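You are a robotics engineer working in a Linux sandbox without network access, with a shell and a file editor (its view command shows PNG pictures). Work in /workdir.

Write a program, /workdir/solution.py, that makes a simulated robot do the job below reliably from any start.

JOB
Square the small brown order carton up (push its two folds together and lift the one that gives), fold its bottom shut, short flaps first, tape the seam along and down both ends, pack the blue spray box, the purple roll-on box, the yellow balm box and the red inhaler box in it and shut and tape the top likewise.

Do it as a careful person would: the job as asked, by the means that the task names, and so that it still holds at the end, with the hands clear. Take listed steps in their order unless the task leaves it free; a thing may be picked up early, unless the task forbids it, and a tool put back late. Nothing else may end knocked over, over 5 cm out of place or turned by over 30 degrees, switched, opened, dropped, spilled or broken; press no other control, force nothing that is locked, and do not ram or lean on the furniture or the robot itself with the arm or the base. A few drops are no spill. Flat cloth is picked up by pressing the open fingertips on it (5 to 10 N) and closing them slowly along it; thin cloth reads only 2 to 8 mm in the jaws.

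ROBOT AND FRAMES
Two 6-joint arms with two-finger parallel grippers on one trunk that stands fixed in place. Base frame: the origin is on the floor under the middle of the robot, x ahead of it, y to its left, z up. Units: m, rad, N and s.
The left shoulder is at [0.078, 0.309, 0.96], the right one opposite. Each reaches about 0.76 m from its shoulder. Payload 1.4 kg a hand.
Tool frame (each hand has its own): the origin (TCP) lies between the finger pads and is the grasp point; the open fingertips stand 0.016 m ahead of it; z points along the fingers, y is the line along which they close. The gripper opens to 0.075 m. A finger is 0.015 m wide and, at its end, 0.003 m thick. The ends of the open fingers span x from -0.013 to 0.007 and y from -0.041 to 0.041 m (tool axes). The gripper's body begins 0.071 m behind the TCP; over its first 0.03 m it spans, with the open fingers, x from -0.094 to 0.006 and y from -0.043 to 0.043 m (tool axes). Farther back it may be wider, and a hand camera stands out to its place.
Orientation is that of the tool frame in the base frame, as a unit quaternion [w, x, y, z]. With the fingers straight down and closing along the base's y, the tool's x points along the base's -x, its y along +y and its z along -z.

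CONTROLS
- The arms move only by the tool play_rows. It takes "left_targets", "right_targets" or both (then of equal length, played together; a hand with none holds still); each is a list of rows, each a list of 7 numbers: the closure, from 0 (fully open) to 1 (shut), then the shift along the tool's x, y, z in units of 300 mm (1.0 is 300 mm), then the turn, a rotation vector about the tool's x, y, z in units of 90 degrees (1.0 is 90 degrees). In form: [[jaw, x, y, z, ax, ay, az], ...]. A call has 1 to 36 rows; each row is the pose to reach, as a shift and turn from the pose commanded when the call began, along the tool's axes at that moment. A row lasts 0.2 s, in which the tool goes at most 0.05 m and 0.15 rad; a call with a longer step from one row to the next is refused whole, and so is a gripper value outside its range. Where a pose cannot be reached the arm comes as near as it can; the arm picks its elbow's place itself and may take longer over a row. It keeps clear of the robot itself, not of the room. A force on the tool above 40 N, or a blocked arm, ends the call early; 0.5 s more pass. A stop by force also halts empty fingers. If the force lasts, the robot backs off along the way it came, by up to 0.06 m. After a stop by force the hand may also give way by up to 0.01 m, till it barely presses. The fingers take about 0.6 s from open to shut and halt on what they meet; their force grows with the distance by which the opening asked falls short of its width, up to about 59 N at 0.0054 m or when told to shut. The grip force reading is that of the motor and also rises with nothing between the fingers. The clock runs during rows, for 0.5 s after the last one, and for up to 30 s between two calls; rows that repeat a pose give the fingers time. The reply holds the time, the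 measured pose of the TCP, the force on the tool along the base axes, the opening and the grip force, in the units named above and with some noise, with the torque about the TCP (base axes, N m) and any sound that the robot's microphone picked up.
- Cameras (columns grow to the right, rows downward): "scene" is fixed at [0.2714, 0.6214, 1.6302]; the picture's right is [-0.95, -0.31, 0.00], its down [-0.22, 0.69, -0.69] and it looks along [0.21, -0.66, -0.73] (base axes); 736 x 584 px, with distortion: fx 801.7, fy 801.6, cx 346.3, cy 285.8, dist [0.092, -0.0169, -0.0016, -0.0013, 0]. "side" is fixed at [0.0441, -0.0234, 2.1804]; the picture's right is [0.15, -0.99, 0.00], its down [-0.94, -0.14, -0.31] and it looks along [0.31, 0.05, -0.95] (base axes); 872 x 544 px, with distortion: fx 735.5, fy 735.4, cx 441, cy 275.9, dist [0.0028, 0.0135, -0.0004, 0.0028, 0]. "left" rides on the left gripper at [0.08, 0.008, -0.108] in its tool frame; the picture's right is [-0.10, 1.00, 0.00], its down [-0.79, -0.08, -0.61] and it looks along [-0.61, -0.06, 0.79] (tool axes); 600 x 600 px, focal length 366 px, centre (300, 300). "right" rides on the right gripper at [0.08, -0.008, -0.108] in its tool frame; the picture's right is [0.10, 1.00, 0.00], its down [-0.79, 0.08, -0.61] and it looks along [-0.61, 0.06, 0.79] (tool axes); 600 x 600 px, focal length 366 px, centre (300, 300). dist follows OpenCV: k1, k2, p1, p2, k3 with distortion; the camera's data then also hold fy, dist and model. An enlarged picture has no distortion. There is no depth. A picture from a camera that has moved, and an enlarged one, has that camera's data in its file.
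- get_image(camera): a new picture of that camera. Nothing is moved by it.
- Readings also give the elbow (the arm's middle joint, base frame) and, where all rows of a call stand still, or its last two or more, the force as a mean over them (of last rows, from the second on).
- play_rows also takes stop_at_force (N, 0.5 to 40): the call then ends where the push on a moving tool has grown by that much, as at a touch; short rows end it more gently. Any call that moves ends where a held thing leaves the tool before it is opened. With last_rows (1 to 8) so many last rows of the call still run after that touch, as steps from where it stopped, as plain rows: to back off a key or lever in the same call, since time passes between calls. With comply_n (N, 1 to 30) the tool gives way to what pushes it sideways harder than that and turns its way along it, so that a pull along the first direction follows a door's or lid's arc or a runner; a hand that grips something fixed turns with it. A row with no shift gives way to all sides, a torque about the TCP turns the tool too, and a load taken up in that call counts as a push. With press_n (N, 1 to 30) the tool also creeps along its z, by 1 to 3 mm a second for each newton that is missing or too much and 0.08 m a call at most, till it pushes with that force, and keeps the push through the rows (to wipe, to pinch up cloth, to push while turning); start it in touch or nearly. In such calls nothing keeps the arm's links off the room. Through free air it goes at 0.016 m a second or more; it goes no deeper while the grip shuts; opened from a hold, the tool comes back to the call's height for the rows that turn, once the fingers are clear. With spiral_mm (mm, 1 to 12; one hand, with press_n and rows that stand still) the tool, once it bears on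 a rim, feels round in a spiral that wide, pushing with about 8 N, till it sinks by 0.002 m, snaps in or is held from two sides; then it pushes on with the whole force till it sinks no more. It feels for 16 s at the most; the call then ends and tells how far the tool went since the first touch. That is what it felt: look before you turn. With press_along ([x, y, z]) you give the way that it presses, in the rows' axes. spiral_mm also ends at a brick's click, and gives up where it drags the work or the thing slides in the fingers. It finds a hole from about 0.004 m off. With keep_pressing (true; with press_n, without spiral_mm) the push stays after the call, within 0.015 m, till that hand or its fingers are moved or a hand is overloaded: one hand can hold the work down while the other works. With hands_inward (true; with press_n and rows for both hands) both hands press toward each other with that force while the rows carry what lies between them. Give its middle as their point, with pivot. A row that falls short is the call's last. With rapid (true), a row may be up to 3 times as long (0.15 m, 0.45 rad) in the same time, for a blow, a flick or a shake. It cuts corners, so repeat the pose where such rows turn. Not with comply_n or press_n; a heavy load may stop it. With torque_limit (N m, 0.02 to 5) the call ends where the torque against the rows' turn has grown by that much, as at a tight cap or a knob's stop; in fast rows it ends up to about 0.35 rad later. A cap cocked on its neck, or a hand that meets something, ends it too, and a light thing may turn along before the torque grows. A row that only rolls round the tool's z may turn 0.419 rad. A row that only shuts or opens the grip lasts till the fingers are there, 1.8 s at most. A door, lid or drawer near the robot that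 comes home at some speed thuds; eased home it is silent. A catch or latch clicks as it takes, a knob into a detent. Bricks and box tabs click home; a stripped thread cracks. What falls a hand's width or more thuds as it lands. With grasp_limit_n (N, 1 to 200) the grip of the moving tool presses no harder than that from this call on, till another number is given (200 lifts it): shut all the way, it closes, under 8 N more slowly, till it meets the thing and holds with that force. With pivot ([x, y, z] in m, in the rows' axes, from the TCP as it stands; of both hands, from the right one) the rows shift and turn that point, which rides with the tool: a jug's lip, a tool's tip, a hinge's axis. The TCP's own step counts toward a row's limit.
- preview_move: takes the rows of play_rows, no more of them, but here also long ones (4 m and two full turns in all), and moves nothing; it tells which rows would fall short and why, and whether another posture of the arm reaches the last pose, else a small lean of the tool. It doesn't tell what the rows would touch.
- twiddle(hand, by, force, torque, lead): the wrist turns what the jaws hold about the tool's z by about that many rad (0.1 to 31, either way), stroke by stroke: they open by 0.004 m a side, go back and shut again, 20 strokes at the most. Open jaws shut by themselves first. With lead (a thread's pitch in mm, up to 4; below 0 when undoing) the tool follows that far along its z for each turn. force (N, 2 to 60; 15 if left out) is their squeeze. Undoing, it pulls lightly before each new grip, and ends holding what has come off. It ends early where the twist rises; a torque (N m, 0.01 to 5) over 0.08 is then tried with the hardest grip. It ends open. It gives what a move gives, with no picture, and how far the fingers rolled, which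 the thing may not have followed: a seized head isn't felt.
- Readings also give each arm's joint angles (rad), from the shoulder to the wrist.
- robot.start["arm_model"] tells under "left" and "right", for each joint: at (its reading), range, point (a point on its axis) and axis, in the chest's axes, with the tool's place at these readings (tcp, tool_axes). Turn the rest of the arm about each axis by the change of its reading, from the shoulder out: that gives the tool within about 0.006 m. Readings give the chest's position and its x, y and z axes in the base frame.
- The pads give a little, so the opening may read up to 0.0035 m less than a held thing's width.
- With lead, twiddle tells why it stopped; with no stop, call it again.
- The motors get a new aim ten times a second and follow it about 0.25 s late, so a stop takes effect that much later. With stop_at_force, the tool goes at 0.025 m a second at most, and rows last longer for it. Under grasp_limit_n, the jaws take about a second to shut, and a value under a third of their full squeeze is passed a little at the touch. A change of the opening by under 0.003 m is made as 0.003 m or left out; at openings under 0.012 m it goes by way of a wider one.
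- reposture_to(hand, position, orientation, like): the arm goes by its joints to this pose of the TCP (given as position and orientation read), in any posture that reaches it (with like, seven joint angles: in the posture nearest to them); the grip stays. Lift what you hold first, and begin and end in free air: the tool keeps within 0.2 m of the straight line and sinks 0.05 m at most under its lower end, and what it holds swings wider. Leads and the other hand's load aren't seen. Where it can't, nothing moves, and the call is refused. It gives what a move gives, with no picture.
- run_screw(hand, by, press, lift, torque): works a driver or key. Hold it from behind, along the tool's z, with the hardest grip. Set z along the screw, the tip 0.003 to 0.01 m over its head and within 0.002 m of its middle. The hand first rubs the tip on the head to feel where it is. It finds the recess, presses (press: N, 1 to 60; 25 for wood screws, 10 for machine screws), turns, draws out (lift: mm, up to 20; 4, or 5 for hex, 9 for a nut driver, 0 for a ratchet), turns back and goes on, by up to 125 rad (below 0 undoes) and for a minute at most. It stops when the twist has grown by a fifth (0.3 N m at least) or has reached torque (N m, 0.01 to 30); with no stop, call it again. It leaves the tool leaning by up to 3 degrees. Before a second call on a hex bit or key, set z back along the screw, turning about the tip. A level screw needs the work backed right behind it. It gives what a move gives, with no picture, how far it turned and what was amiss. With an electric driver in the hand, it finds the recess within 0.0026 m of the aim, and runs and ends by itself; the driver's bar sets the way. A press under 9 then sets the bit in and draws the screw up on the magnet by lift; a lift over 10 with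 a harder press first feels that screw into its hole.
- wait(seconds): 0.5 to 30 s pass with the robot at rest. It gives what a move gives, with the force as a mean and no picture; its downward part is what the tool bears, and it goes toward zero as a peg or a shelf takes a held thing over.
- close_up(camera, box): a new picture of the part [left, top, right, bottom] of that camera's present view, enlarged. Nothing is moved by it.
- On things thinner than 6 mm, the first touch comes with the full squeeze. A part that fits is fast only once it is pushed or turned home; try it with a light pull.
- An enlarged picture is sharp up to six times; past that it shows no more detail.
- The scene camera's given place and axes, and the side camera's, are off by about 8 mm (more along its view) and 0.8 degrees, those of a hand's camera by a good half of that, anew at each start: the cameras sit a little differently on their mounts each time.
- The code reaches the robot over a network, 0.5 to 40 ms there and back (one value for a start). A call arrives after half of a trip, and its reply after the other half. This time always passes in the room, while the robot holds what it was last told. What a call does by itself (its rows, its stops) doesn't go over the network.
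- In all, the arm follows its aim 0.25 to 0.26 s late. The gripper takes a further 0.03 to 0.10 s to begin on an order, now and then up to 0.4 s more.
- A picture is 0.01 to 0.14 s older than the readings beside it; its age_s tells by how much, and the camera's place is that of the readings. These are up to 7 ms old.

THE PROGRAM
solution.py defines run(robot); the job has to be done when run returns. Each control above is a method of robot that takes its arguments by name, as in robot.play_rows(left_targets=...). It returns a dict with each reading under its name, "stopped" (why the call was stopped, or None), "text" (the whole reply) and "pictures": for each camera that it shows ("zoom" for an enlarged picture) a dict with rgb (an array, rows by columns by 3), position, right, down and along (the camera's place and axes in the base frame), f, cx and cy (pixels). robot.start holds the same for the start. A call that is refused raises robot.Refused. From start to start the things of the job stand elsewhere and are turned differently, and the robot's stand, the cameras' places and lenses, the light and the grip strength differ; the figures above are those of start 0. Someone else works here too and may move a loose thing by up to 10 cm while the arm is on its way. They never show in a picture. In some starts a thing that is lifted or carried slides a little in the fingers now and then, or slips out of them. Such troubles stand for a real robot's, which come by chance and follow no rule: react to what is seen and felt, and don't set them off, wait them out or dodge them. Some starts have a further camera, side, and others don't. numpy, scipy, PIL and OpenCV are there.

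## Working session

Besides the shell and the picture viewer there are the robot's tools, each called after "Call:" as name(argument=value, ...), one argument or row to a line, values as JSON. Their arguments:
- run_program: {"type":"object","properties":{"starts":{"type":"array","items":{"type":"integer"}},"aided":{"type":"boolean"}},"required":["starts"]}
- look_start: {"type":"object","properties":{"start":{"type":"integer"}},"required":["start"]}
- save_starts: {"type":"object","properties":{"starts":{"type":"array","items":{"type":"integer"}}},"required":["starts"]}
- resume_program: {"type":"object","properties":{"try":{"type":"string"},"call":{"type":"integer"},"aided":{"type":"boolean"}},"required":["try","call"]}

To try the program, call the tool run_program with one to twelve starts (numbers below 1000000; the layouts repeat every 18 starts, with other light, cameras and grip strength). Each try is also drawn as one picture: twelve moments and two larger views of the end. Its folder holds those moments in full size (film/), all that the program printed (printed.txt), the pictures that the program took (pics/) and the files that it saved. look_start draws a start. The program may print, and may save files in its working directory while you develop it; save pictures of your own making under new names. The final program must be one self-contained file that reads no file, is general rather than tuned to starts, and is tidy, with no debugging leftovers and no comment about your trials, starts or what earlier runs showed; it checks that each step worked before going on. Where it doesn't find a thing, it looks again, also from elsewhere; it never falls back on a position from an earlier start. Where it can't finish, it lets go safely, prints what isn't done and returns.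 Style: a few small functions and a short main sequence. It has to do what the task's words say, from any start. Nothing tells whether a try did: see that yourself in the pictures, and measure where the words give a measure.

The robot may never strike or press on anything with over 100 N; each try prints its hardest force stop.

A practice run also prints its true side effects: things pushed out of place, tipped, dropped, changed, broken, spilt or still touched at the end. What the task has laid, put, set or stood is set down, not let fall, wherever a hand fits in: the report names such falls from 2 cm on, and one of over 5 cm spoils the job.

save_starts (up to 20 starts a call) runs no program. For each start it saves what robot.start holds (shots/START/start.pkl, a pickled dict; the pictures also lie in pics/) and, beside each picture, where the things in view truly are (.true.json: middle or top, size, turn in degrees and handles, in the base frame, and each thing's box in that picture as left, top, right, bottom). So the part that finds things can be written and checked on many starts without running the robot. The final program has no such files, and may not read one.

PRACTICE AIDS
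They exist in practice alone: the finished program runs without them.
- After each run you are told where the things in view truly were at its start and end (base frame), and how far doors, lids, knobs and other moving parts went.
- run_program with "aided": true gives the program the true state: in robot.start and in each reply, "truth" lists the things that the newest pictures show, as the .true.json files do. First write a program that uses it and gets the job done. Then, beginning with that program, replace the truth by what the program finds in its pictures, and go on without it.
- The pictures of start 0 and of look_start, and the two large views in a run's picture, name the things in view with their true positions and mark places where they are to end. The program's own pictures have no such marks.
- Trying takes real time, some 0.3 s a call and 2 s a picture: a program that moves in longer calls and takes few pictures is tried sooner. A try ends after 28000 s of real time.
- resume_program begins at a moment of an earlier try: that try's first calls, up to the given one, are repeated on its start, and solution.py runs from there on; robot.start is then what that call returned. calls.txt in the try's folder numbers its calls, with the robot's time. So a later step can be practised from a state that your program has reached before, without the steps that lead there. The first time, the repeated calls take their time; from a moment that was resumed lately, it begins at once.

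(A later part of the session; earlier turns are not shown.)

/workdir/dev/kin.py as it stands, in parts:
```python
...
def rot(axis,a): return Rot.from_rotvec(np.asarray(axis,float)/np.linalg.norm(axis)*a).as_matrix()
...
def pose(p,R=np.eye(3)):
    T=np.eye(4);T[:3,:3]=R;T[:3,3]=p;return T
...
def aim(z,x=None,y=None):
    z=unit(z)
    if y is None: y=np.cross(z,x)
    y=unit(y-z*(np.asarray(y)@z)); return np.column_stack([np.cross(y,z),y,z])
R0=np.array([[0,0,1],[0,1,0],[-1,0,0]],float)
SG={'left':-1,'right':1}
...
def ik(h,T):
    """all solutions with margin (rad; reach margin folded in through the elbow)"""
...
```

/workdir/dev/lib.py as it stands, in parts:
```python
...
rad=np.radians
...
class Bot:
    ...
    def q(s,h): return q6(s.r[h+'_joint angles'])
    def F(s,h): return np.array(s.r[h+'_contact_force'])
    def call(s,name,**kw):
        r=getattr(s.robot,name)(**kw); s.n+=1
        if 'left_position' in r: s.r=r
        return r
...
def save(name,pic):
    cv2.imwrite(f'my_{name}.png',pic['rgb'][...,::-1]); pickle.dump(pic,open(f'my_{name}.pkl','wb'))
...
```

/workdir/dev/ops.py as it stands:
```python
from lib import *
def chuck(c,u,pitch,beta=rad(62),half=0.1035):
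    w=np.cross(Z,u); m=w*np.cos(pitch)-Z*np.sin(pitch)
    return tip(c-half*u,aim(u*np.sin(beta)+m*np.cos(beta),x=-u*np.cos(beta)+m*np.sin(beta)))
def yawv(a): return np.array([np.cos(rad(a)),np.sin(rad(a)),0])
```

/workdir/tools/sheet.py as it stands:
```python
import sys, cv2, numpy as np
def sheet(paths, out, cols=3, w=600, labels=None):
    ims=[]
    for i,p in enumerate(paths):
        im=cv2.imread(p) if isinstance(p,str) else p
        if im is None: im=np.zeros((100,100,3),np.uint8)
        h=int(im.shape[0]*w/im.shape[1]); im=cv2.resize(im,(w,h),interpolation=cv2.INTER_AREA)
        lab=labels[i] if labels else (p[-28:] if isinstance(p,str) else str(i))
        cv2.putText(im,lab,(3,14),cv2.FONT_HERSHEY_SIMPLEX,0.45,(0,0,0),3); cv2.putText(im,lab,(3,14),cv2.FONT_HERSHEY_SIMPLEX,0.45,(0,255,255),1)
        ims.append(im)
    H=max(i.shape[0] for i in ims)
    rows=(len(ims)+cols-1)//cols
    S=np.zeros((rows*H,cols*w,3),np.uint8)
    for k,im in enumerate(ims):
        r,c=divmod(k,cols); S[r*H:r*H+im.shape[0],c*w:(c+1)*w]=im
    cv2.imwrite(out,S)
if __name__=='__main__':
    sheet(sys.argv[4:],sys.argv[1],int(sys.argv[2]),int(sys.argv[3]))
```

```bash
cd /workdir/dev; cat > t3.py <<'E'
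from ops import *
import re,collections
D=pickle.load(open('../runs/032_start3/body.pkl','rb'))
C=collections.Counter(re.sub(r'[\d.,]+','',(re.search(r'\(row \d+: ([^;]*)',t) or [0,'ok'])[1]) for Q,b,t in D); print(C)
A=pickle.load(open('../runs/032_start3/arms.pkl','rb'))
C=collections.Counter(re.sub(r'[\d.,]+','',(re.search(r'\(row \d+: ([^;]*)',t) or [0,'ok'])[1]) for Q,b,t,j in A); print(C)
n=0
for Q,b,t in D:
    if b and n<30:
        n+=1; T,P=fk('left',Q[b[0]-1],True); print(b[0],'tcp',T[:3,3].round(2),'wr',P[3].round(2),'j4',P[2].round(2),'cam',(T@[0.08,0,-0.108,1])[:3].round(2),'bulk',(T@[-0.09,0,-0.07,1])[:3].round(2),re.search(r'\(row \d+: ([^;]*;[^;]*)',t)[1][19:])
E
python3 t3.py
```

```text
Counter({'ok': 425, "the arm would meet the robot's body": 262, 'the arm would meet the other arm': 12, 'joint  at its end ( is at the shoulder)': 1})
Counter({'ok': 830, 'the arm would meet the other arm': 338, "the arm would meet the robot's body": 21, 'the arm is stretched': 4, 'joint  at its end ( is at the shoulder)': 4, 'joint   at its end ( is at the shoulder)': 2, "the arm can't take that pose from this posture": 1})
23 tcp [0.29 0.06 0.81] wr [0.18 0.09 0.94] j4 [0.16 0.12 1.  ] cam [0.31 0.13 0.93] bulk [0.18 0.05 0.84] the robot's body; short by 0.006 m and 0.07 rad
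19 tcp [0.18 0.21 0.79] wr [0.28 0.22 0.92] j4 [0.31 0.21 0.99] cam [0.16 0.26 0.91] bulk [0.28 0.18 0.82] the robot's body; short by 0.012 m and 0.035 rad
22 tcp [ 0.31 -0.28  0.88] wr [ 0.14 -0.3   0.91] j4 [ 0.13 -0.22  0.91] cam [ 0.21 -0.2   0.83] bulk [ 0.23 -0.34  0.94] the other arm; short by 0.018 m and 0.017 rad
12 tcp [0.18 0.23 0.88] wr [0.17 0.12 1.02] j4 [0.18 0.11 1.09] cam [0.09 0.22 0.98] bulk [0.23 0.14 0.94] the robot's body; short by 0.015 m and 0.07 rad
18 tcp [ 0.25 -0.26  0.84] wr [ 0.16 -0.21  0.98] j4 [ 0.15 -0.17  1.04] cam [ 0.12 -0.24  0.86] bulk [ 0.26 -0.23  0.95] the robot's body; short by 0.025 m and 0.035 rad
11 tcp [0.23 0.21 0.76] wr [0.21 0.09 0.88] j4 [0.23 0.06 0.95] cam [0.13 0.19 0.85] bulk [0.29 0.12 0.81] the robot's body; short by 0.023 m and 0.105 rad
17 tcp [0.21 0.3  0.84] wr [0.2  0.16 0.95] j4 [0.24 0.13 1.01] cam [0.11 0.21 0.86] bulk [0.27 0.24 0.92] the robot's body; short by 0.009 m and 0.052 rad
21 tcp [ 0.23 -0.32  1.06] wr [ 0.08 -0.25  1.11] j4 [ 0.08 -0.19  1.15] cam [ 0.19 -0.19  1.07] bulk [ 0.13 -0.35  1.09] the other arm; short by 0.017 m and 0.035 rad
24 tcp [ 0.22 -0.25  0.91] wr [ 0.1  -0.23  1.03] j4 [ 0.1  -0.21  1.1 ] cam [ 0.24 -0.23  1.04] bulk [ 0.11 -0.24  0.92] the other arm; short by 0.021 m and 0.087 rad
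20 tcp [0.14 0.12 0.88] wr [ 0.09 -0.01  0.98] j4 [ 0.1  -0.06  1.03] cam [0.13 0.11 1.01] bulk [0.1  0.02 0.87] the robot's body; short by 0.004 m and 0.052 rad
23 tcp [0.11 0.18 0.92] wr [0.11 0.21 1.09] j4 [0.1  0.23 1.16] cam [0.01 0.21 1.  ] bulk [0.18 0.18 1.01] the robot's body; short by 0.005 m and 0.0 rad
22 tcp [ 0.16 -0.09  1.07] wr [ 0.01 -0.02  1.1 ] j4 [0.02 0.06 1.11] cam [0.11 0.02 1.02] bulk [ 0.06 -0.1   1.13] the robot's body; short by 0.007 m and 0.017 rad
19 tcp [0.2  0.34 0.91] wr [0.18 0.18 0.94] j4 [0.23 0.14 0.99] cam [0.14 0.28 1.01] bulk [0.23 0.24 0.87] the robot's body; short by 0.007 m and 0.07 rad
11 tcp [0.24 0.18 0.86] wr [0.18 0.06 0.97] j4 [0.19 0.04 1.04] cam [0.2  0.19 0.99] bulk [0.21 0.07 0.87] the robot's body; short by 0.007 m and 0.122 rad
20 tcp [0.18 0.06 0.87] wr [0.22 0.01 1.03] j4 [ 0.23 -0.    1.1 ] cam [0.12 0.09 0.99] bulk [ 0.25 -0.01  0.93] the robot's body; short by 0.014 m and 0.052 rad
11 tcp [0.22 0.21 0.88] wr [0.17 0.09 0.99] j4 [0.18 0.06 1.06] cam [0.17 0.22 1.  ] bulk [0.21 0.09 0.89] the robot's body; short by 0.005 m and 0.07 rad
22 tcp [ 0.37 -0.17  0.79] wr [ 0.21 -0.2   0.84] j4 [ 0.19 -0.14  0.88] cam [ 0.26 -0.09  0.78] bulk [ 0.3  -0.25  0.84] the robot's body; short by 0.01 m and 0.017 rad
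11 tcp [0.19 0.1  0.86] wr [0.19 0.08 1.03] j4 [0.18 0.1  1.11] cam [0.13 0.18 0.95] bulk [0.22 0.03 0.95] the robot's body; short by 0.012 m and 0.035 rad
16 tcp [0.18 0.23 0.79] wr [0.26 0.28 0.93] j4 [0.28 0.28 1.  ] cam [0.15 0.2  0.92] bulk [0.26 0.29 0.82] the robot's body; short by 0.019 m and 0.087 rad
22 tcp [0.26 0.09 0.86] wr [0.29 0.25 0.91] j4 [0.23 0.26 0.97] cam [0.18 0.2  0.86] bulk [0.34 0.16 0.91] the robot's body; short by 0.012 m and 0.052 rad
13 tcp [ 0.26 -0.03  0.85] wr [0.17 0.02 0.99] j4 [0.15 0.07 1.04] cam [0.14 0.03 0.86] bulk [ 0.26 -0.02  0.97] the robot's body; short by 0.018 m and 0.035 rad
12 tcp [0.17 0.15 0.85] wr [0.17 0.09 1.01] j4 [0.17 0.08 1.08] cam [0.07 0.14 0.93] bulk [0.24 0.11 0.93] the robot's body; short by 0.014 m and 0.035 rad
16 tcp [0.21 0.28 0.81] wr [0.24 0.19 0.96] j4 [0.26 0.18 1.03] cam [0.24 0.33 0.94] bulk [0.22 0.17 0.86] the robot's body; short by 0.011 m and 0.07 rad
18 tcp [0.15 0.2  0.74] wr [0.24 0.35 0.74] j4 [0.31 0.37 0.77] cam [0.17 0.28 0.84] bulk [0.21 0.27 0.67] the robot's body; short by 0.016 m and 0.157 rad
12 tcp [0.22 0.21 0.77] wr [0.22 0.07 0.87] j4 [0.24 0.04 0.93] cam [0.2 0.2 0.9] bulk [0.23 0.1  0.77] the robot's body; short by 0.016 m and 0.122 rad
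23 tcp [ 0.12 -0.19  1.04] wr [ 0.01 -0.06  1.09] j4 [0.02 0.01 1.1 ] cam [-0.01 -0.17  1.  ] bulk [ 0.11 -0.09  1.1 ] the robot's body; short by 0.014 m and 0.052 rad
23 tcp [0.17 0.07 0.79] wr [0.31 0.15 0.82] j4 [0.35 0.13 0.88] cam [0.19 0.16 0.88] bulk [0.27 0.08 0.75] the robot's body; short by 0.004 m and 0.035 rad
20 tcp [ 0.12 -0.08  1.04] wr [0.1  0.06 1.13] j4 [0.09 0.13 1.17] cam [ 0.01 -0.02  1.08] bulk [0.18 0.   1.09] the robot's body; short by 0.003 m and 0.017 rad
19 tcp [0.11 0.13 0.93] wr [0.25 0.2  0.99] j4 [0.29 0.18 1.05] cam [0.12 0.23 1.02] bulk [0.22 0.13 0.92] the robot's body; short by 0.004 m and 0.035 rad
20 tcp [0.19 0.38 0.83] wr [0.29 0.35 0.96] j4 [0.32 0.36 1.03] cam [0.18 0.28 0.92] bulk [0.28 0.42 0.88] the robot's body; short by 0.012 m and 0.052 rad
```

```bash
cd /workdir/dev; cat > fitcol.py <<'E'
from ops import *
import re
from scipy.optimize import minimize
D=pickle.load(open('../runs/032_start3/body.pkl','rb')); A=pickle.load(open('../runs/032_start3/arms.pkl','rb'))
def fr(h,q):
    T,P=fk(h,q,True); L=[P[3],P[2],P[2]+(P[1]-P[2])*0.25,P[2]+(P[1]-P[2])*0.5,P[2]+(P[1]-P[2])*0.75,P[1]]
    return T,np.array(L)
S1=[];S2=[]
for Q,b,t in D:
    if b and "robot's body" not in t.split(';')[0]: continue
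    k=b[0]-1 if b else len(Q)
    for i in range(max(0,k-4),min(k+1,len(Q))): S1.append((*fr('left',Q[i]),i==k))
for Q,b,t,j in A:
    if b and "other arm" not in t.split(';')[0]: continue
    k=b[0]-1 if b else 30
    for i in range(max(0,k-4),min(k+1,30)): S2.append((*fr('left',Q['left'][i]),*fr('right',Q['right'][i]),i==k))
T1,L1,y1=[np.array(a) for a in zip(*S1)]; Ta,La,Tb,Lb,y2=[np.array(a) for a in zip(*S2)]
print(len(y1),y1.sum(),len(y2),y2.sum())
tool0=np.array([[0,0.028,0,.02],[0,-0.028,0,.02],[-0.03,0.03,-0.05,.035],[-0.03,-0.03,-0.05,.035],[-0.075,0.03,-0.07,.03],[-0.075,-0.03,-0.07,.03],[-0.044,0,-0.12,.045],[0.08,0,-0.11,.035],[0.03,0,-0.11,.03]])
x0=np.r_[tool0.ravel(),[.05,.05,.04,.04,.04,.05],[0.15,0.89,0.39,0.03,0.04]]
def sph(T,L,x):
    t=x[:36].reshape(9,4); return np.concatenate([np.einsum('nij,kj->nki',T[:,:3,:3],t[:,:3])+T[:,None,:3,3],L],1),np.r_[t[:,3],x[36:42]]
def d1(x):
    P,r=sph(T1,L1,x); a,b,c,px,pr=x[42:]
    box=np.linalg.norm(np.maximum(np.stack([P[...,0]-a,P[...,2]-b,abs(P[...,1])-c],-1),0),axis=-1)
    pole=np.hypot(P[...,0]-px,P[...,1])-pr
    return (np.minimum(box,pole)-r).min(1)
def d2(x):
    P,r=sph(Ta,La,x); Q,_=sph(Tb,Lb,x)
    return (np.linalg.norm(P[:,:,None]-Q[:,None],axis=-1)-r[:,None]-r).min((1,2))
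def res(x):
    return np.r_[np.maximum(0,np.where(y1,1,-1)*d1(x)+0.001),np.maximum(0,np.where(y2,1,-1)*(d2(x)-x[-1]*0)+0.001),0.1*(x-x0)]
from scipy.optimize import least_squares
r=least_squares(res,x0,loss='soft_l1',f_scale=0.005,max_nfev=40); x=r.x
print(x[:36].reshape(9,4).round(3),x[36:].round(3))
for d,y in ((d1(x),y1),(d2(x),y2)): print('hit',np.percentile(d[y],[5,50,90,97,100]).round(3),'free',np.percentile(d[~y],[0,1,3,10]).round(3))
np.save('col.npy',x)
E
python3 fitcol.py
```

```text
3010 262 5010 338
[[ 0.036  0.086 -0.001  0.   ]
 [ 0.021 -0.068  0.02   0.   ]
 [-0.036  0.112 -0.069  0.002]
 [-0.031 -0.11  -0.073  0.   ]
 [-0.101  0.065 -0.064  0.013]
 [-0.101 -0.049 -0.067  0.017]
 [-0.136  0.042 -0.472  0.   ]
 [ 0.125 -0.011 -0.132  0.   ]
 [ 0.029 -0.011 -0.077  0.003]] [ 0.027  0.014 -0.03   0.033  0.04   0.029  0.136  0.943  0.622  0.172 -0.053]
hit [-0.017 -0.     0.007  0.047  0.114] free [-0.027 -0.017 -0.003 -0.   ]
hit [-0.01   0.014  0.04   0.049  0.063] free [-0.046 -0.01  -0.003  0.007]
```

```bash
cd /workdir/dev; cat > t4.py <<'E'
exec(open('fitcol.py').read().split('def res')[0])
import collections
P,r=sph(Ta,La,x0); Q,_=sph(Tb,Lb,x0); d=np.linalg.norm(P[:,:,None]-Q[:,None],axis=-1)
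dd=d-r[:,None]-r; m=dd.reshape(len(d),-1).argmin(1); dm=dd.min((1,2))
print('hit',np.percentile(dm[y2],[0,5,25,50,75,95,100]).round(3),'free',np.percentile(dm[~y2],[0,1,5,25]).round(3))
C=collections.defaultdict(list)
for k in np.where(y2)[0]: C[tuple(sorted(divmod(int(m[k]),15)))].append(dm[k])
for k,v in sorted(C.items(),key=lambda a:-len(a[1]))[:16]: print(k,len(v),np.percentile(v,[10,50,90]).round(3))
dm=d1(x0); print('hit',np.percentile(dm[y1],[0,5,25,50,75,95,100]).round(3),'free',np.percentile(dm[~y1],[0,1,5,25]).round(3))
P,r=sph(T1,L1,x0)
for k in np.where(y1&(dm>0.03))[0][:14]:
    print(dm[k].round(3),'tcp',T1[k,:3,3].round(2),'cam',P[k,7].round(2),'bulk',P[k,4].round(2),'wr',L1[k,0].round(2),L1[k,1].round(2),L1[k,5].round(2))
E
python3 t4.py
```

```text
3010 262 5010 338
hit [-0.059 -0.046 -0.031 -0.015  0.007  0.033  0.055] free [-0.092 -0.066 -0.047 -0.018]
(7, 9) 27 [-0.051 -0.029  0.003]
(5, 9) 25 [-0.027 -0.008  0.026]
(4, 9) 20 [-0.03  -0.003  0.033]
(9, 9) 19 [-0.009  0.018  0.044]
(6, 7) 17 [-0.055 -0.04  -0.012]
(2, 9) 13 [-0.023 -0.006  0.029]
(2, 4) 12 [-0.038 -0.005  0.023]
(9, 10) 12 [-0.015  0.016  0.03 ]
(4, 4) 11 [-0.036 -0.031 -0.007]
(1, 9) 9 [-0.023 -0.01   0.027]
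(3, 4) 9 [-0.036 -0.004  0.012]
(5, 5) 9 [-0.029 -0.019  0.017]
(4, 7) 9 [-0.034 -0.016  0.023]
(2, 5) 8 [-0.04  -0.011 -0.   ]
(3, 9) 8 [-0.022  0.002  0.041]
(3, 8) 7 [-0.029 -0.024 -0.018]
hit [-0.083 -0.052 -0.026 -0.007  0.004  0.035  0.105] free [-0.081 -0.059 -0.035  0.009]
0.051 tcp [0.16 0.26 0.97] cam [0.04 0.24 1.04] bulk [0.17 0.33 1.05] wr [0.11 0.31 1.13] [0.08 0.3  1.2 ] [-0.15  0.27  1.09]
0.057 tcp [0.22 0.37 0.95] cam [0.25 0.36 1.08] bulk [0.2  0.26 0.96] wr [0.19 0.24 1.06] [0.2  0.23 1.14] [-0.02  0.34  1.2 ]
0.105 tcp [0.13 0.15 1.08] cam [0.05 0.26 1.04] bulk [0.18 0.23 1.14] wr [0.12 0.31 1.15] [0.09 0.3  1.22] [-0.14  0.28  1.11]
0.077 tcp [0.23 0.24 1.01] cam [0.1  0.25 1.  ] bulk [0.22 0.23 1.11] wr [0.12 0.19 1.12] [0.11 0.21 1.19] [-0.01  0.43  1.16]
0.078 tcp [0.15 0.4  1.  ] cam [0.06 0.3  1.04] bulk [0.17 0.4  1.1 ] wr [0.13 0.31 1.15] [0.1  0.31 1.21] [-0.13  0.26  1.12]
0.078 tcp [0.2  0.16 1.04] cam [0.11 0.25 1.  ] bulk [0.24 0.23 1.11] wr [0.16 0.3  1.12] [0.09 0.3  1.16] [-0.15  0.3   1.09]
0.049 tcp [0.24 0.35 0.92] cam [0.14 0.28 0.97] bulk [0.28 0.34 1.02] wr [0.23 0.26 1.07] [0.22 0.26 1.14] [-0.02  0.32  1.2 ]
0.071 tcp [0.25 0.31 0.95] cam [0.12 0.28 1.  ] bulk [0.27 0.32 1.05] wr [0.2  0.27 1.11] [0.16 0.28 1.17] [-0.08  0.33  1.16]
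0.053 tcp [0.18 0.3  0.97] cam [0.13 0.2  1.05] bulk [0.12 0.36 1.05] wr [0.11 0.3  1.13] [0.08 0.3  1.2 ] [-0.15  0.29  1.09]
0.057 tcp [0.22 0.23 0.96] cam [0.11 0.28 1.03] bulk [0.23 0.17 1.05] wr [0.14 0.17 1.09] [0.13 0.18 1.17] [0.   0.4  1.19]
0.044 tcp [0.21 0.24 0.93] cam [0.12 0.29 1.01] bulk [0.27 0.24 1.02] wr [0.21 0.24 1.1 ] [0.19 0.25 1.18] [-0.05  0.34  1.19]
0.035 tcp [0.13 0.19 0.95] cam [0.2  0.24 1.06] bulk [0.06 0.16 1.02] wr [0.07 0.22 1.11] [0.07 0.24 1.18] [0.03 0.49 1.12]
0.098 tcp [0.23 0.36 1.01] cam [0.11 0.29 1.02] bulk [0.26 0.31 1.1 ] wr [0.2  0.23 1.11] [0.19 0.23 1.18] [-0.03  0.35  1.19]
0.03 tcp [0.2  0.15 0.93] cam [0.1  0.23 0.98] bulk [0.25 0.25 0.91] wr [0.21 0.32 0.97] [0.18 0.32 1.04] [-0.01  0.29  1.21]
```

```bash
cd /workdir/dev; cat > fitcol.py <<'E'
from ops import *
import re
from scipy.optimize import minimize
D=pickle.load(open('../runs/032_start3/body.pkl','rb')); A=pickle.load(open('../runs/032_start3/arms.pkl','rb'))
def frames(h,q):
    s=SG[h]; R=rot(Z,s*q[0]); p=np.array([0.06,-0.3*s,0.96])+R@[0.02,0,0]
    R=R@rot(Y,q[1]); F0=pose(p,R); p=p+R@[0,0,0.264]
    R=R@rot(Y,q[2]-np.pi/2); F1=pose(p,R); p=p+R@[0.245,0,0.06]
    R=R@rot(Y,q[3]); F2=pose(p,R); p=p+R@[0.0741,0,0]
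    R=R@rot(Z,-s*(q[4]-np.pi/2)); F3=pose(p,R); R=R@rot(X,s*q[5])@R0
    return np.array([F1,F2,F3,pose(p+R@[0.044,0,0.1662],R)])
S1=[];S2=[]
for Q,b,t in D:
    if b and "robot's body" not in t.split(';')[0]: continue
    k=b[0]-1 if b else len(Q)
    for i in range(max(0,k-3),min(k+1,len(Q))): S1.append((frames('left',Q[i]),i==k))
for Q,b,t,j in A:
    if b and "other arm" not in t.split(';')[0]: continue
    k=b[0]-1 if b else 30
    for i in range(max(0,k-3),min(k+1,30)): S2.append((frames('left',Q['left'][i]),frames('right',Q['right'][i]),i==k))
F1,y1=[np.array(a) for a in zip(*S1)]; Fa,Fb,y2=[np.array(a) for a in zip(*S2)]
sp=[(3,0,0.025,0,.015),(3,0,-0.025,0,.015),(3,-0.03,0.025,-0.05,.025),(3,-0.03,-0.025,-0.05,.025),(3,-0.075,0.03,-0.07,.025),(3,-0.075,-0.03,-0.07,.025),(3,-0.044,0,-0.11,.045),(3,0.08,0,-0.11,.025),(3,0.03,0,-0.11,.025),(3,-0.02,0.03,-0.08,.025),(3,-0.02,-0.03,-0.08,.025),
 (2,0,0,0,.045),(2,0.02,0,-0.03,.04),(2,0.02,0,0.03,.04),(1,0.07,0,0.04,.04),(1,0.07,0,-0.04,.04),(1,0,0,0,.045),(0,0.19,0,0.06,.04),(0,0.12,0,0.06,.04),(0,0.05,0,0.05,.04)]
link=np.array([s[0] for s in sp]); n=len(sp); x0=np.r_[np.array([s[1:] for s in sp]).ravel(),[0.15,0.89,0.39,0.03,0.04,0.06,0.96]]
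def world(F,t): G=F[:,link]; return np.einsum('nkij,kj->nki',G[:,:,:3,:3],t[:,:3])+G[:,:,:3,3],G[:,:,:3,:3]
def ev(x,grad=True):
    t=x[:4*n].reshape(n,4); a,b,c,px,pr,br,bz=x[4*n:]; g=np.zeros_like(x); gt=g[:4*n].reshape(n,4); tau=0.003; sc=0.005
    P,Rm=world(F1,t); e=np.maximum(np.stack([P[...,0]-a,abs(P[...,1])-c,P[...,2]-b],-1),1e-9); db=np.linalg.norm(e,axis=-1); nb=e/db[...,None]; nb[...,1]*=np.sign(P[...,1])
    e=np.stack([P[...,0]-px,P[...,1],0*P[...,1]],-1); dp=np.linalg.norm(e,axis=-1); npo=e/dp[...,None]
    e=np.stack([P[...,0]-0.06,P[...,1]-0.3*np.sign(P[...,1]),np.maximum(P[...,2]-bz,0)],-1); ds=np.linalg.norm(e,axis=-1); ns=e/ds[...,None]
    d=np.stack([db,dp-pr,ds-br+(link==0)],-1)-t[:,3,None]; m1=d.min((1,2)); w=np.exp(-(d-m1[:,None,None])/tau); sm=w.sum((1,2)); w/=sm[:,None,None]; s=np.where(y1,1,-1); z=s*(m1-tau*np.log(sm))/sc
    L=np.logaddexp(0,z).sum(); w*=(s/(1+np.exp(-z))/sc)[:,None,None]
    gP=w[...,0,None]*nb+w[...,1,None]*npo+w[...,2,None]*ns; gt[:,:3]+=np.einsum('nkij,nki->kj',Rm,gP); gt[:,3]-=w.sum((0,2))
    g[4*n:]=[-(w[...,0]*nb[...,0]).sum(),-(w[...,0]*nb[...,2]).sum(),-(w[...,0]*abs(nb[...,1])).sum(),-(w[...,1]*npo[...,0]).sum(),-w[...,1].sum(),-w[...,2].sum(),-(w[...,2]*ns[...,2]).sum()]
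    P,Ra=world(Fa,t); Q,Rb=world(Fb,t); e=P[:,:,None]-Q[:,None]; dd=np.linalg.norm(e,axis=-1); d=dd-t[:,3,None]-t[:,3]+0.0; m2=d.min((1,2)); w=np.exp(-(d-m2[:,None,None])/tau); sm=w.sum((1,2)); w/=sm[:,None,None]; s=np.where(y2,1,-1); z=s*(m2-tau*np.log(sm))/sc
    L+=np.logaddexp(0,z).sum(); w*=(s/(1+np.exp(-z))/sc)[:,None,None]; ge=e*(w/dd)[...,None]
    gt[:,:3]+=np.einsum('nkij,nki->kj',Ra,ge.sum(2))-np.einsum('nkij,nki->kj',Rb,ge.sum(1)); gt[:,3]-=w.sum((0,2))+w.sum((0,1))
    L+=(((x-x0)/0.02)**2).sum(); g+=2*(x-x0)/0.02**2
    return (L,g) if grad else (m1,m2)
r=minimize(lambda v:(lambda L,g:(L,g*0.01))(*ev(v*0.01)),x0*100,jac=True,method='L-BFGS-B',options=dict(maxiter=250)); x=r.x*0.01
print(np.c_[link,x[:4*n].reshape(n,4).round(3)],x[4*n:].round(3))
for d,y in zip(ev(x,False),(y1,y2)): print('hit',np.percentile(d[y],[5,50,90,97,100]).round(3),'free',np.percentile(d[~y],[0,1,3,10]).round(3))
np.save('col.npy',x)
E
time python3 fitcol.py
```

```text
[[ 3.    -0.012  0.048 -0.004  0.005]
 [ 3.    -0.012 -0.052  0.013  0.   ]
 [ 3.    -0.035  0.016 -0.059 -0.014]
 [ 3.    -0.045 -0.021 -0.052 -0.006]
 [ 3.    -0.091  0.058 -0.061  0.006]
 [ 3.    -0.092 -0.042 -0.065  0.009]
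 [ 3.    -0.074  0.006 -0.124  0.005]
 [ 3.     0.092  0.005 -0.116  0.006]
 [ 3.     0.032  0.008 -0.13   0.001]
 [ 3.    -0.005  0.056 -0.09   0.001]
 [ 3.    -0.013 -0.06  -0.06   0.002]
 [ 2.    -0.032  0.002  0.023  0.019]
 [ 2.     0.025 -0.019 -0.031  0.002]
 [ 2.     0.025 -0.024  0.028  0.008]
 [ 1.     0.079  0.005  0.088  0.025]
 [ 1.     0.101  0.003 -0.011  0.009]
 [ 1.     0.002 -0.022  0.003  0.013]
 [ 0.     0.194 -0.001  0.057 -0.001]
 [ 0.     0.102  0.027  0.055  0.024]
 [ 0.     0.054 -0.006  0.063  0.028]] [ 0.168  0.862  0.504 -0.032  0.022  0.06   0.969]
hit [-0.012 -0.     0.007  0.014  0.026] free [-0.015 -0.004 -0.     0.007]
hit [-0.011  0.004  0.017  0.026  0.044] free [-0.037 -0.008 -0.     0.008]
real	0m32.469s
user	0m30.589s
sys	0m5.996s
```

```bash
cd /workdir/dev; cat > col.py <<'E'
from kin import *
_x=np.load('/workdir/dev/col.npy'); LINK=np.array([3]*11+[2]*3+[1]*3+[0]*3); SPH=_x[:80].reshape(20,4); BODY=_x[80:]
def frames(h,q):
    s=SG[h]; R=rot(Z,s*q[0]); p=np.array([0.06,-0.3*s,0.96])+R@[0.02,0,0]
    R=R@rot(Y,q[1]); p=p+R@[0,0,0.264]
    R=R@rot(Y,q[2]-np.pi/2); F1=pose(p,R); p=p+R@[0.245,0,0.06]
    R=R@rot(Y,q[3]); F2=pose(p,R); p=p+R@[0.0741,0,0]
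    R=R@rot(Z,-s*(q[4]-np.pi/2)); F3=pose(p,R); R=R@rot(X,s*q[5])@R0
    return np.array([F1,F2,F3,pose(p+R@[0.044,0,0.1662],R)])
def balls(h,T):
    G=frames(h,ik(h,T)[0])[LINK]; return np.einsum('kij,kj->ki',G[:,:3,:3],SPH[:,:3])+G[:,:3,3]
def gap_body(h,T):
    P=balls(h,T); a,b,c,px,pr,br,bz=BODY
    db=np.linalg.norm(np.maximum(np.stack([P[:,0]-a,abs(P[:,1])-c,P[:,2]-b],-1),0),axis=-1)
    ds=np.linalg.norm(np.stack([P[:,0]-0.06,abs(P[:,1])-0.3,np.maximum(P[:,2]-bz,0)],-1),axis=-1)-br+(LINK==0)
    return float((np.minimum(np.minimum(db,ds),np.hypot(P[:,0]-px,P[:,1])-pr)-SPH[:,3]).min())
def gap_arms(L,R):
    P,Q=balls('left',L),balls('right',R); return float((np.linalg.norm(P[:,None]-Q,axis=-1)-SPH[:,3,None]-SPH[:,3]).min())
E
cat > t2.py <<'E'
from ops import *
from col import *
c=np.array([0.432,-0.127,0.895]); u=yawv(-124); w=np.cross(Z,u)
for sg in (1,-1):
  def P(depth,pitch,dz=0):
    return pose(c+(-0.129+depth)*w+0.04*sg*u+dz*Z,aim(w*np.cos(rad(pitch))-Z*np.sin(rad(pitch)),x=sg*u))
  for a in ((-0.05,25,0.02),(-0.025,25,0.01),(0,20),(0.04,15),(0.075,3)): print(sg,a,round(ik('left',P(*a))[1],2),round(gap_body('left',P(*a)),3),balls('left',P(*a))[:,0].min())
E
python3 t2.py; cat ../runs/030_start3/calls.txt | tail -3
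```

```text
1 (-0.05, 25, 0.02) 0.22 0.04 0.10158750069235371
1 (-0.025, 25, 0.01) 0.25 0.041 0.11953563150826838
1 (0, 20) 0.31 0.052 0.14199418108721534
1 (0.04, 15) 0.37 0.056 0.16853117341202564
1 (0.075, 3) 0.09 0.042 0.1949256490801474
-1 (-0.05, 25, 0.02) 0.43 0.04 0.10003000805976031
-1 (-0.025, 25, 0.01) 0.49 0.046 0.11742151251638344
-1 (0, 20) 0.53 0.055 0.1389850926097383
-1 (0.04, 15) 0.46 0.069 0.16510837611884105
-1 (0.075, 3) 0.1 0.041 0.19146953514286244
141 542.6 s get_image
142 545.0 s play_rows
143 549.0 s play_rows
```

```bash
cd /workdir; cp runs/030_start3/solution.py solution.py; sed -i "s/b.jmove(left=P(-0.05,25,0.02),jaws={'left':0.0});/b.go(left=shift(b.want['left'],0.12*Z+0.03*w)); b.jmove(left=P(0.0,25,0.13),jaws={'left':0.0}); b.go(left=[P(-0.04,25,0.1),P(-0.04,25,0.015)]);/; s/((0.33,-0.02,0.92),-160,72),((0.36,-0.01,0.92),-210,85)/((0.33,-0.02,0.92),-160,70),((0.36,0.02,0.92),-210,80)/; s/c=np.array(\[0.432,-0.127,0.895\]); u=yawv(-124)/c=np.array([0.436,-0.131,0.895]); u=yawv(-126)/; s/-124,25/-126,25/" solution.py
```

```text
(no output)
```

Call:
resume_program(
  try="029_start3",
  call=141,
  aided=true,
)

```text
start 3: the program ran to its end; ended at 575 s after 26 calls; force stops 0; side effects: none; picture: runs/033_start3/film.png
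truly, at the start (base frame, m): small brown order carton middle [0.395, -0.147, 0.742], turned -108.0 degrees; blue spray box middle [0.285, 0.301, 0.757], turned 43.0 degrees; small brown order carton inside top [0.35, -0.133, 0.818], turned -108.0 degrees; purple roll-on box middle [0.448, 0.285, 0.757], turned -118.0 degrees; yellow balm box middle [0.401, 0.141, 0.757], turned 2.0 degrees; red inhaler box middle [0.385, 0.06, 0.781], turned 4.0 degrees; small brown order carton left bottom flap middle [0.319, -0.097, 0.748], turned to 0.0 degrees (shut 90.0, open 0.0); small brown order carton front bottom flap middle [0.308, -0.12, 0.742], turned to 0.0 degrees (shut 90.0, open 0.0); small brown order carton left wall middle [0.403, -0.124, 0.748], turned to 2.0 degrees (shut 90.0, open 0.0); small brown order carton back bottom flap middle [0.262, -0.262, 0.751], turned to 0.0 degrees (shut 90.0, open 0.0); small brown order carton right bottom flap middle [0.258, -0.287, 0.744], turned to -0.0 degrees (shut 90.0, open 0.0); small brown order carton back wall middle [0.349, -0.29, 0.751], turned to 178.0 degrees (shut 90.0, open 0.0); small brown order carton left top flap middle [0.486, -0.15, 0.748], turned to 0.0 degrees (shut 90.0, open 0.0); small brown order carton front top flap middle [0.482, -0.175, 0.742], turned to 0.0 degrees (shut 90.0, open 0.0); small brown order carton right wall middle [0.342, -0.314, 0.744], turned to 2.0 degrees (shut 90.0, open 0.0); carton leaflet middle [0.638, 0.12, 0.873], turned -90.0 degrees
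truly, at the end (base frame, m): small brown order carton middle [0.476, -0.071, 0.869], turned 90.0 degrees; blue spray box middle [0.285, 0.301, 0.757], turned 43.0 degrees; small brown order carton inside top [0.399, -0.071, 0.916], turned 90.0 degrees; purple roll-on box middle [0.448, 0.285, 0.757], turned -118.0 degrees; yellow balm box middle [0.401, 0.142, 0.757], turned 2.0 degrees; red inhaler box middle [0.442, 0.303, 0.816], turned 50.0 degrees; small brown order carton back bottom flap middle [0.321, -0.065, 0.96], turned to -1.3 degrees (shut 90.0, open 0.0); small brown order carton back wall middle [0.322, -0.065, 0.869], turned to 92.4 degrees (shut 90.0, open 0.0); small brown order carton right bottom flap middle [0.399, 0.034, 0.956], turned to -0.0 degrees (shut 90.0, open 0.0); small brown order carton right wall middle [0.399, 0.034, 0.869], turned to 87.6 degrees (shut 90.0, open 0.0); small brown order carton back top flap middle [0.322, -0.065, 0.778], turned to -0.8 degrees (shut 90.0, open 0.0); small brown order carton front bottom flap middle [0.475, -0.071, 0.96], turned to 0.8 degrees (shut 90.0, open 0.0); small brown order carton left bottom flap middle [0.399, -0.171, 0.956], turned to -1.4 degrees (shut 90.0, open 0.0); small brown order carton right top flap middle [0.399, 0.034, 0.782], turned to -0.1 degrees (shut 90.0, open 0.0); small brown order carton left wall middle [0.399, -0.17, 0.869], turned to 87.6 degrees (shut 90.0, open 0.0); red tape gun middle [0.449, -0.521, 0.769], turned 10.0 degrees
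truly, parts that move: small brown order carton left bottom flap turns from 90 (shut) to 0 (open) degrees: 0 at the start, -1.6 to 0 on the way, -1.4 at the end; small brown order carton front bottom flap turns from 90 (shut) to 0 (open) degrees: 0 at the start, 0 to 0.8 on the way, 0.8 at the end; small brown order carton left wall turns from 90 (shut) to 0 (open) degrees: 2 at the start, 2 to 89.6 on the way, 87.6 at the end; small brown order carton back bottom flap turns from 90 (shut) to 0 (open) degrees: 0 at the start, -2.6 to 0.2 on the way, -1.3 at the end; small brown order carton right bottom flap turns from 90 (shut) to 0 (open) degrees: -0 at the start, -0 to -0 on the way, -0 at the end; small brown order carton back wall turns from 90 (shut) to 0 (open) degrees: 178 at the start, 90.4 to 178 on the way, 92.4 at the end; small brown order carton left top flap turns from 90 (shut) to 0 (open) degrees: 0 at the start, 0 to 1.4 on the way, 1.4 at the end; small brown order carton front top flap turns from 90 (shut) to 0 (open) degrees: 0 at the start, 0 to 0.1 on the way, 0.1 at the end
0.303, 0.816], 'size': [0.128, 0.035, 0.082], 'yaw': 50.0, 'tilt': 0, 'foot_top_z': [0.775, 0.857]}, 'back bottom flap': {'name': 'small brown order carton back bottom flap', 'centre': [0.321, -0.065, 0.96], 'handles': [[0.321, -0.033, 0.99]], 'moves': 'turns', 'axis': [0.0, 1.0, 0.0], 'pivot': [0.322, -0.065, 0.922], 'now': -1.3, 'shut_open': [90.0, 0.0]}, 'back wall': {'name': 'small brown order carton back wall', 'centre': [0.322, -0.065, 0.869], 'moves': 'turns', 'axis': [0.0, 0.0, 1.0], 'pivot': [0.324, 0.035, 0.869], 'now': 92.4, 'shut_open': [90.0, 0.0]}, 'right bottom flap': {'name': 'small brown order carton right bottom flap', 'centre': [0.399, 0.034, 0.956], 'handles':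 [[0.423, 0.033, 0.986]], 'moves': 'turns', 'axis': [1.0, -0.04, 0.0], 'pivot': [0.399, 0.034, 0.918], 'now': -0.0, 'shut_open': [90.0, 0.0]}, 'right wall': {'name': 'small brown order carton right wall', 'centre': [0.399, 0.034, 0.869], 'moves': 'turns', 'axis': [0.0, 0.0, 1.0], 'pivot': [0.474, 0.029, 0.869], 'now': 87.6, 'shut_open': [90.0, 0.0]}, 'back top flap': {'name': 'small brown order carton back top flap', 'centre': [0.322, -0.065, 0.778], 'handles': [[0.321, -0.065, 0.748]], 'moves': 'turns', 'axis': [0.0, -1.0, 0.0], 'pivot': [0.322, -0.065, 0.816], 'now': -0.8, 'shut_open': [90.0, 0.0]}, 'front bottom flap': {'name': 'small brown order carton front bottom flap', 'centre': [0.475, -0.071, 0.96], 'handles': [[0.475, -0.103, 0.99]], 'moves': 'turns', 'axis': [0.0, -1.0, 0.0], 'pivot': [0.476, -0.071, 0.922], 'now': 0.8, 'shut_open': [90.0, 0.0]}, 'left bottom flap': {'name': 'small brown order carton left bottom flap', 'centre': [0.399, -0.171, 0.956], 'handles': [[0.375, -0.171, 0.986]], 'moves': 'turns', 'axis': [-1.0, 0.04, 0.0], 'pivot': [0.399, -0.17, 0.918], 'now': -1.4, 'shut_open': [90.0, 0.0]}, 'right top flap': {'name': 'small brown order carton right top flap', 'centre': [0.399, 0.034, 0.782], 'handles': [[0.399, 0.034, 0.752]], 'moves': 'turns', 'axis': [-1.0, 0.04, 0.0], 'pivot': [0.399, 0.034, 0.82], 'now': -0.1, 'shut_open': [90.0, 0.0]}, 'left wall': {'name': 'small brown order carton left wall', 'centre': [0.399, -0.17, 0.869], 'moves': 'turns', 'axis': [0.0, 0.0, 1.0], 'pivot': [0.324, -0.165, 0.869], 'now': 87.6, 'shut_open': [90.0, 0.0]}, 'red tape gun': {'name': 'red tape gun', 'centre': [0.449, -0.521, 0.769], 'size': [0.307, 0.125, 0.058], 'yaw': 10.0, 'tilt': 0, 'foot_top_z': [0.74, 0.798], 'handles': [[0.36, -0.554, 0.769]]}}
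== state y call 167
```

```bash
cd /workdir; head -c 2200 runs/033_start3/printed.txt | cut -c1-160; python3 tools/sheet.py v/a.png 3 560 runs/033_start3/my_{a,l,b,c,d}.png runs/033_start3/film/11*
```

```text
145 pre l e[ -5  7 -14][ 3 2 -0] F[ 0 -1 2] op75.1 | r e[ 1 -1 -1][-0 -0 -0] F[-3 4 -0] op0.0
148 in l e[-1 -1 -4][1 1 0] F[-4 2 3] op75.1 | r e[ 1 -1 -1][-0 -0 -0] F[-3 4 0] op0.0
  T  [0.445, -0.13, 0.742] -126.0 0 lw88 rw88
150 shut l e[ 0 -1 -0][ 0 -0 -0] F[-3 2 3] op3.0 | r e[ 1 -1 -1][-0 -0 -0] F[-3 4 -0] op0.0
  T  [0.442, -0.128, 0.744] -126.0 1 lw88 rw88
152 lift l e[-1 1 -9][ 1 1 -0] F[ 2 -4 -6] op2.6 | r e[ 2 -1 -1][-0 -0 -0] F[-2 3 -0] op0.0
  T  [0.439, -0.122, 0.763] -126.0 3 lw88 rw88
== state x call 153
(array([ 0.9606,  0.2512,  2.0954, -0.2635,  1.863 ,  1.7314]), np.float64(0.3280772625471897))
154 25 l e[ 3 -4 8][-2 -2 -0] F[-2 -0 -5] op2.6 | r e[ 2 -1 -1][-0 -0 -0] F[-2 3 -1] op0.0
  T  [0.385, -0.085, 0.814] -126.0 25 lw88 rw88
(array([0.9156, 0.334 , 1.5807, 0.5925, 1.701 , 1.7455]), np.float64(0.31401282238436945))
156 50 l e[ 4 -3 2][-1 -1 0] F[-6 6 -2] op2.6 | r e[ 2 -1 -1][-0 -0 -0] F[-2 3 0] op0.0
  T  [0.325, -0.034, 0.846] -130.0 50 lw88 rw88
(array([0.8654, 0.5399, 1.1086, 1.2141, 1.4686, 1.2288]), np.float64(0.32183122287603516))
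158 70 l e[ 4 -3 -0][-1 -1 1] F[-7 7 -5] op2.6 | r e[ 2 -2 -0][-0 -0 -0] F[-2 3 0] op0.0
  T  [0.315, 0.044, 0.887] -159.0 71 lw88 rw88
(array([0.8544, 0.6395, 0.9569, 1.5054, 1.4553, 0.3331]), np.float64(0.03050921665635342))
160 80 l e[-0 -2 1][-0 0 1] F[-7 8 -6] op2.6 | r e[ 2 -2 -1][-0 -0 -0] F[-2 3 -1] op0.0
  T  [0.405, 0.079, 0.903] 152.0 83 lw88 rw88
(array([ 0.961 ,  0.7025,  1.0189,  1.3901,  1.6137, -0.6105]), np.float64(0.14575881822050607))
162 90 l e[-3 1 -6][1 2 1] F[ 7 -9 3] op2.6 | r e[ 2 -2 -1][-0 -0 -0] F[-2 3 1] op0.0
  T  [0.475, -0.068, 0.872] 92.0 91 lw88 rw88
164 down l e[-4 3 15][ 0 -0 -0] F[ 5 -9 9] op2.6 | r e[ 2 -2 -1][-0 -0 -0] F[-2 2 0] op0.0
  T  [0.473, -0.071, 0.874] 90.0 92 bbf-3 lw88 rw88
  T  [0.476, -0.071, 0.869] 90.0 90 lw88 rw88
{'carton': {'name': 'small brown order carton', 'centre': [0.476, -0.071, 0.869], 'size': [0.2, 0.106, 0.004], 'yaw': 90.0, 'tilt': 90, 'foot_top_z': [0.816, 0.
```

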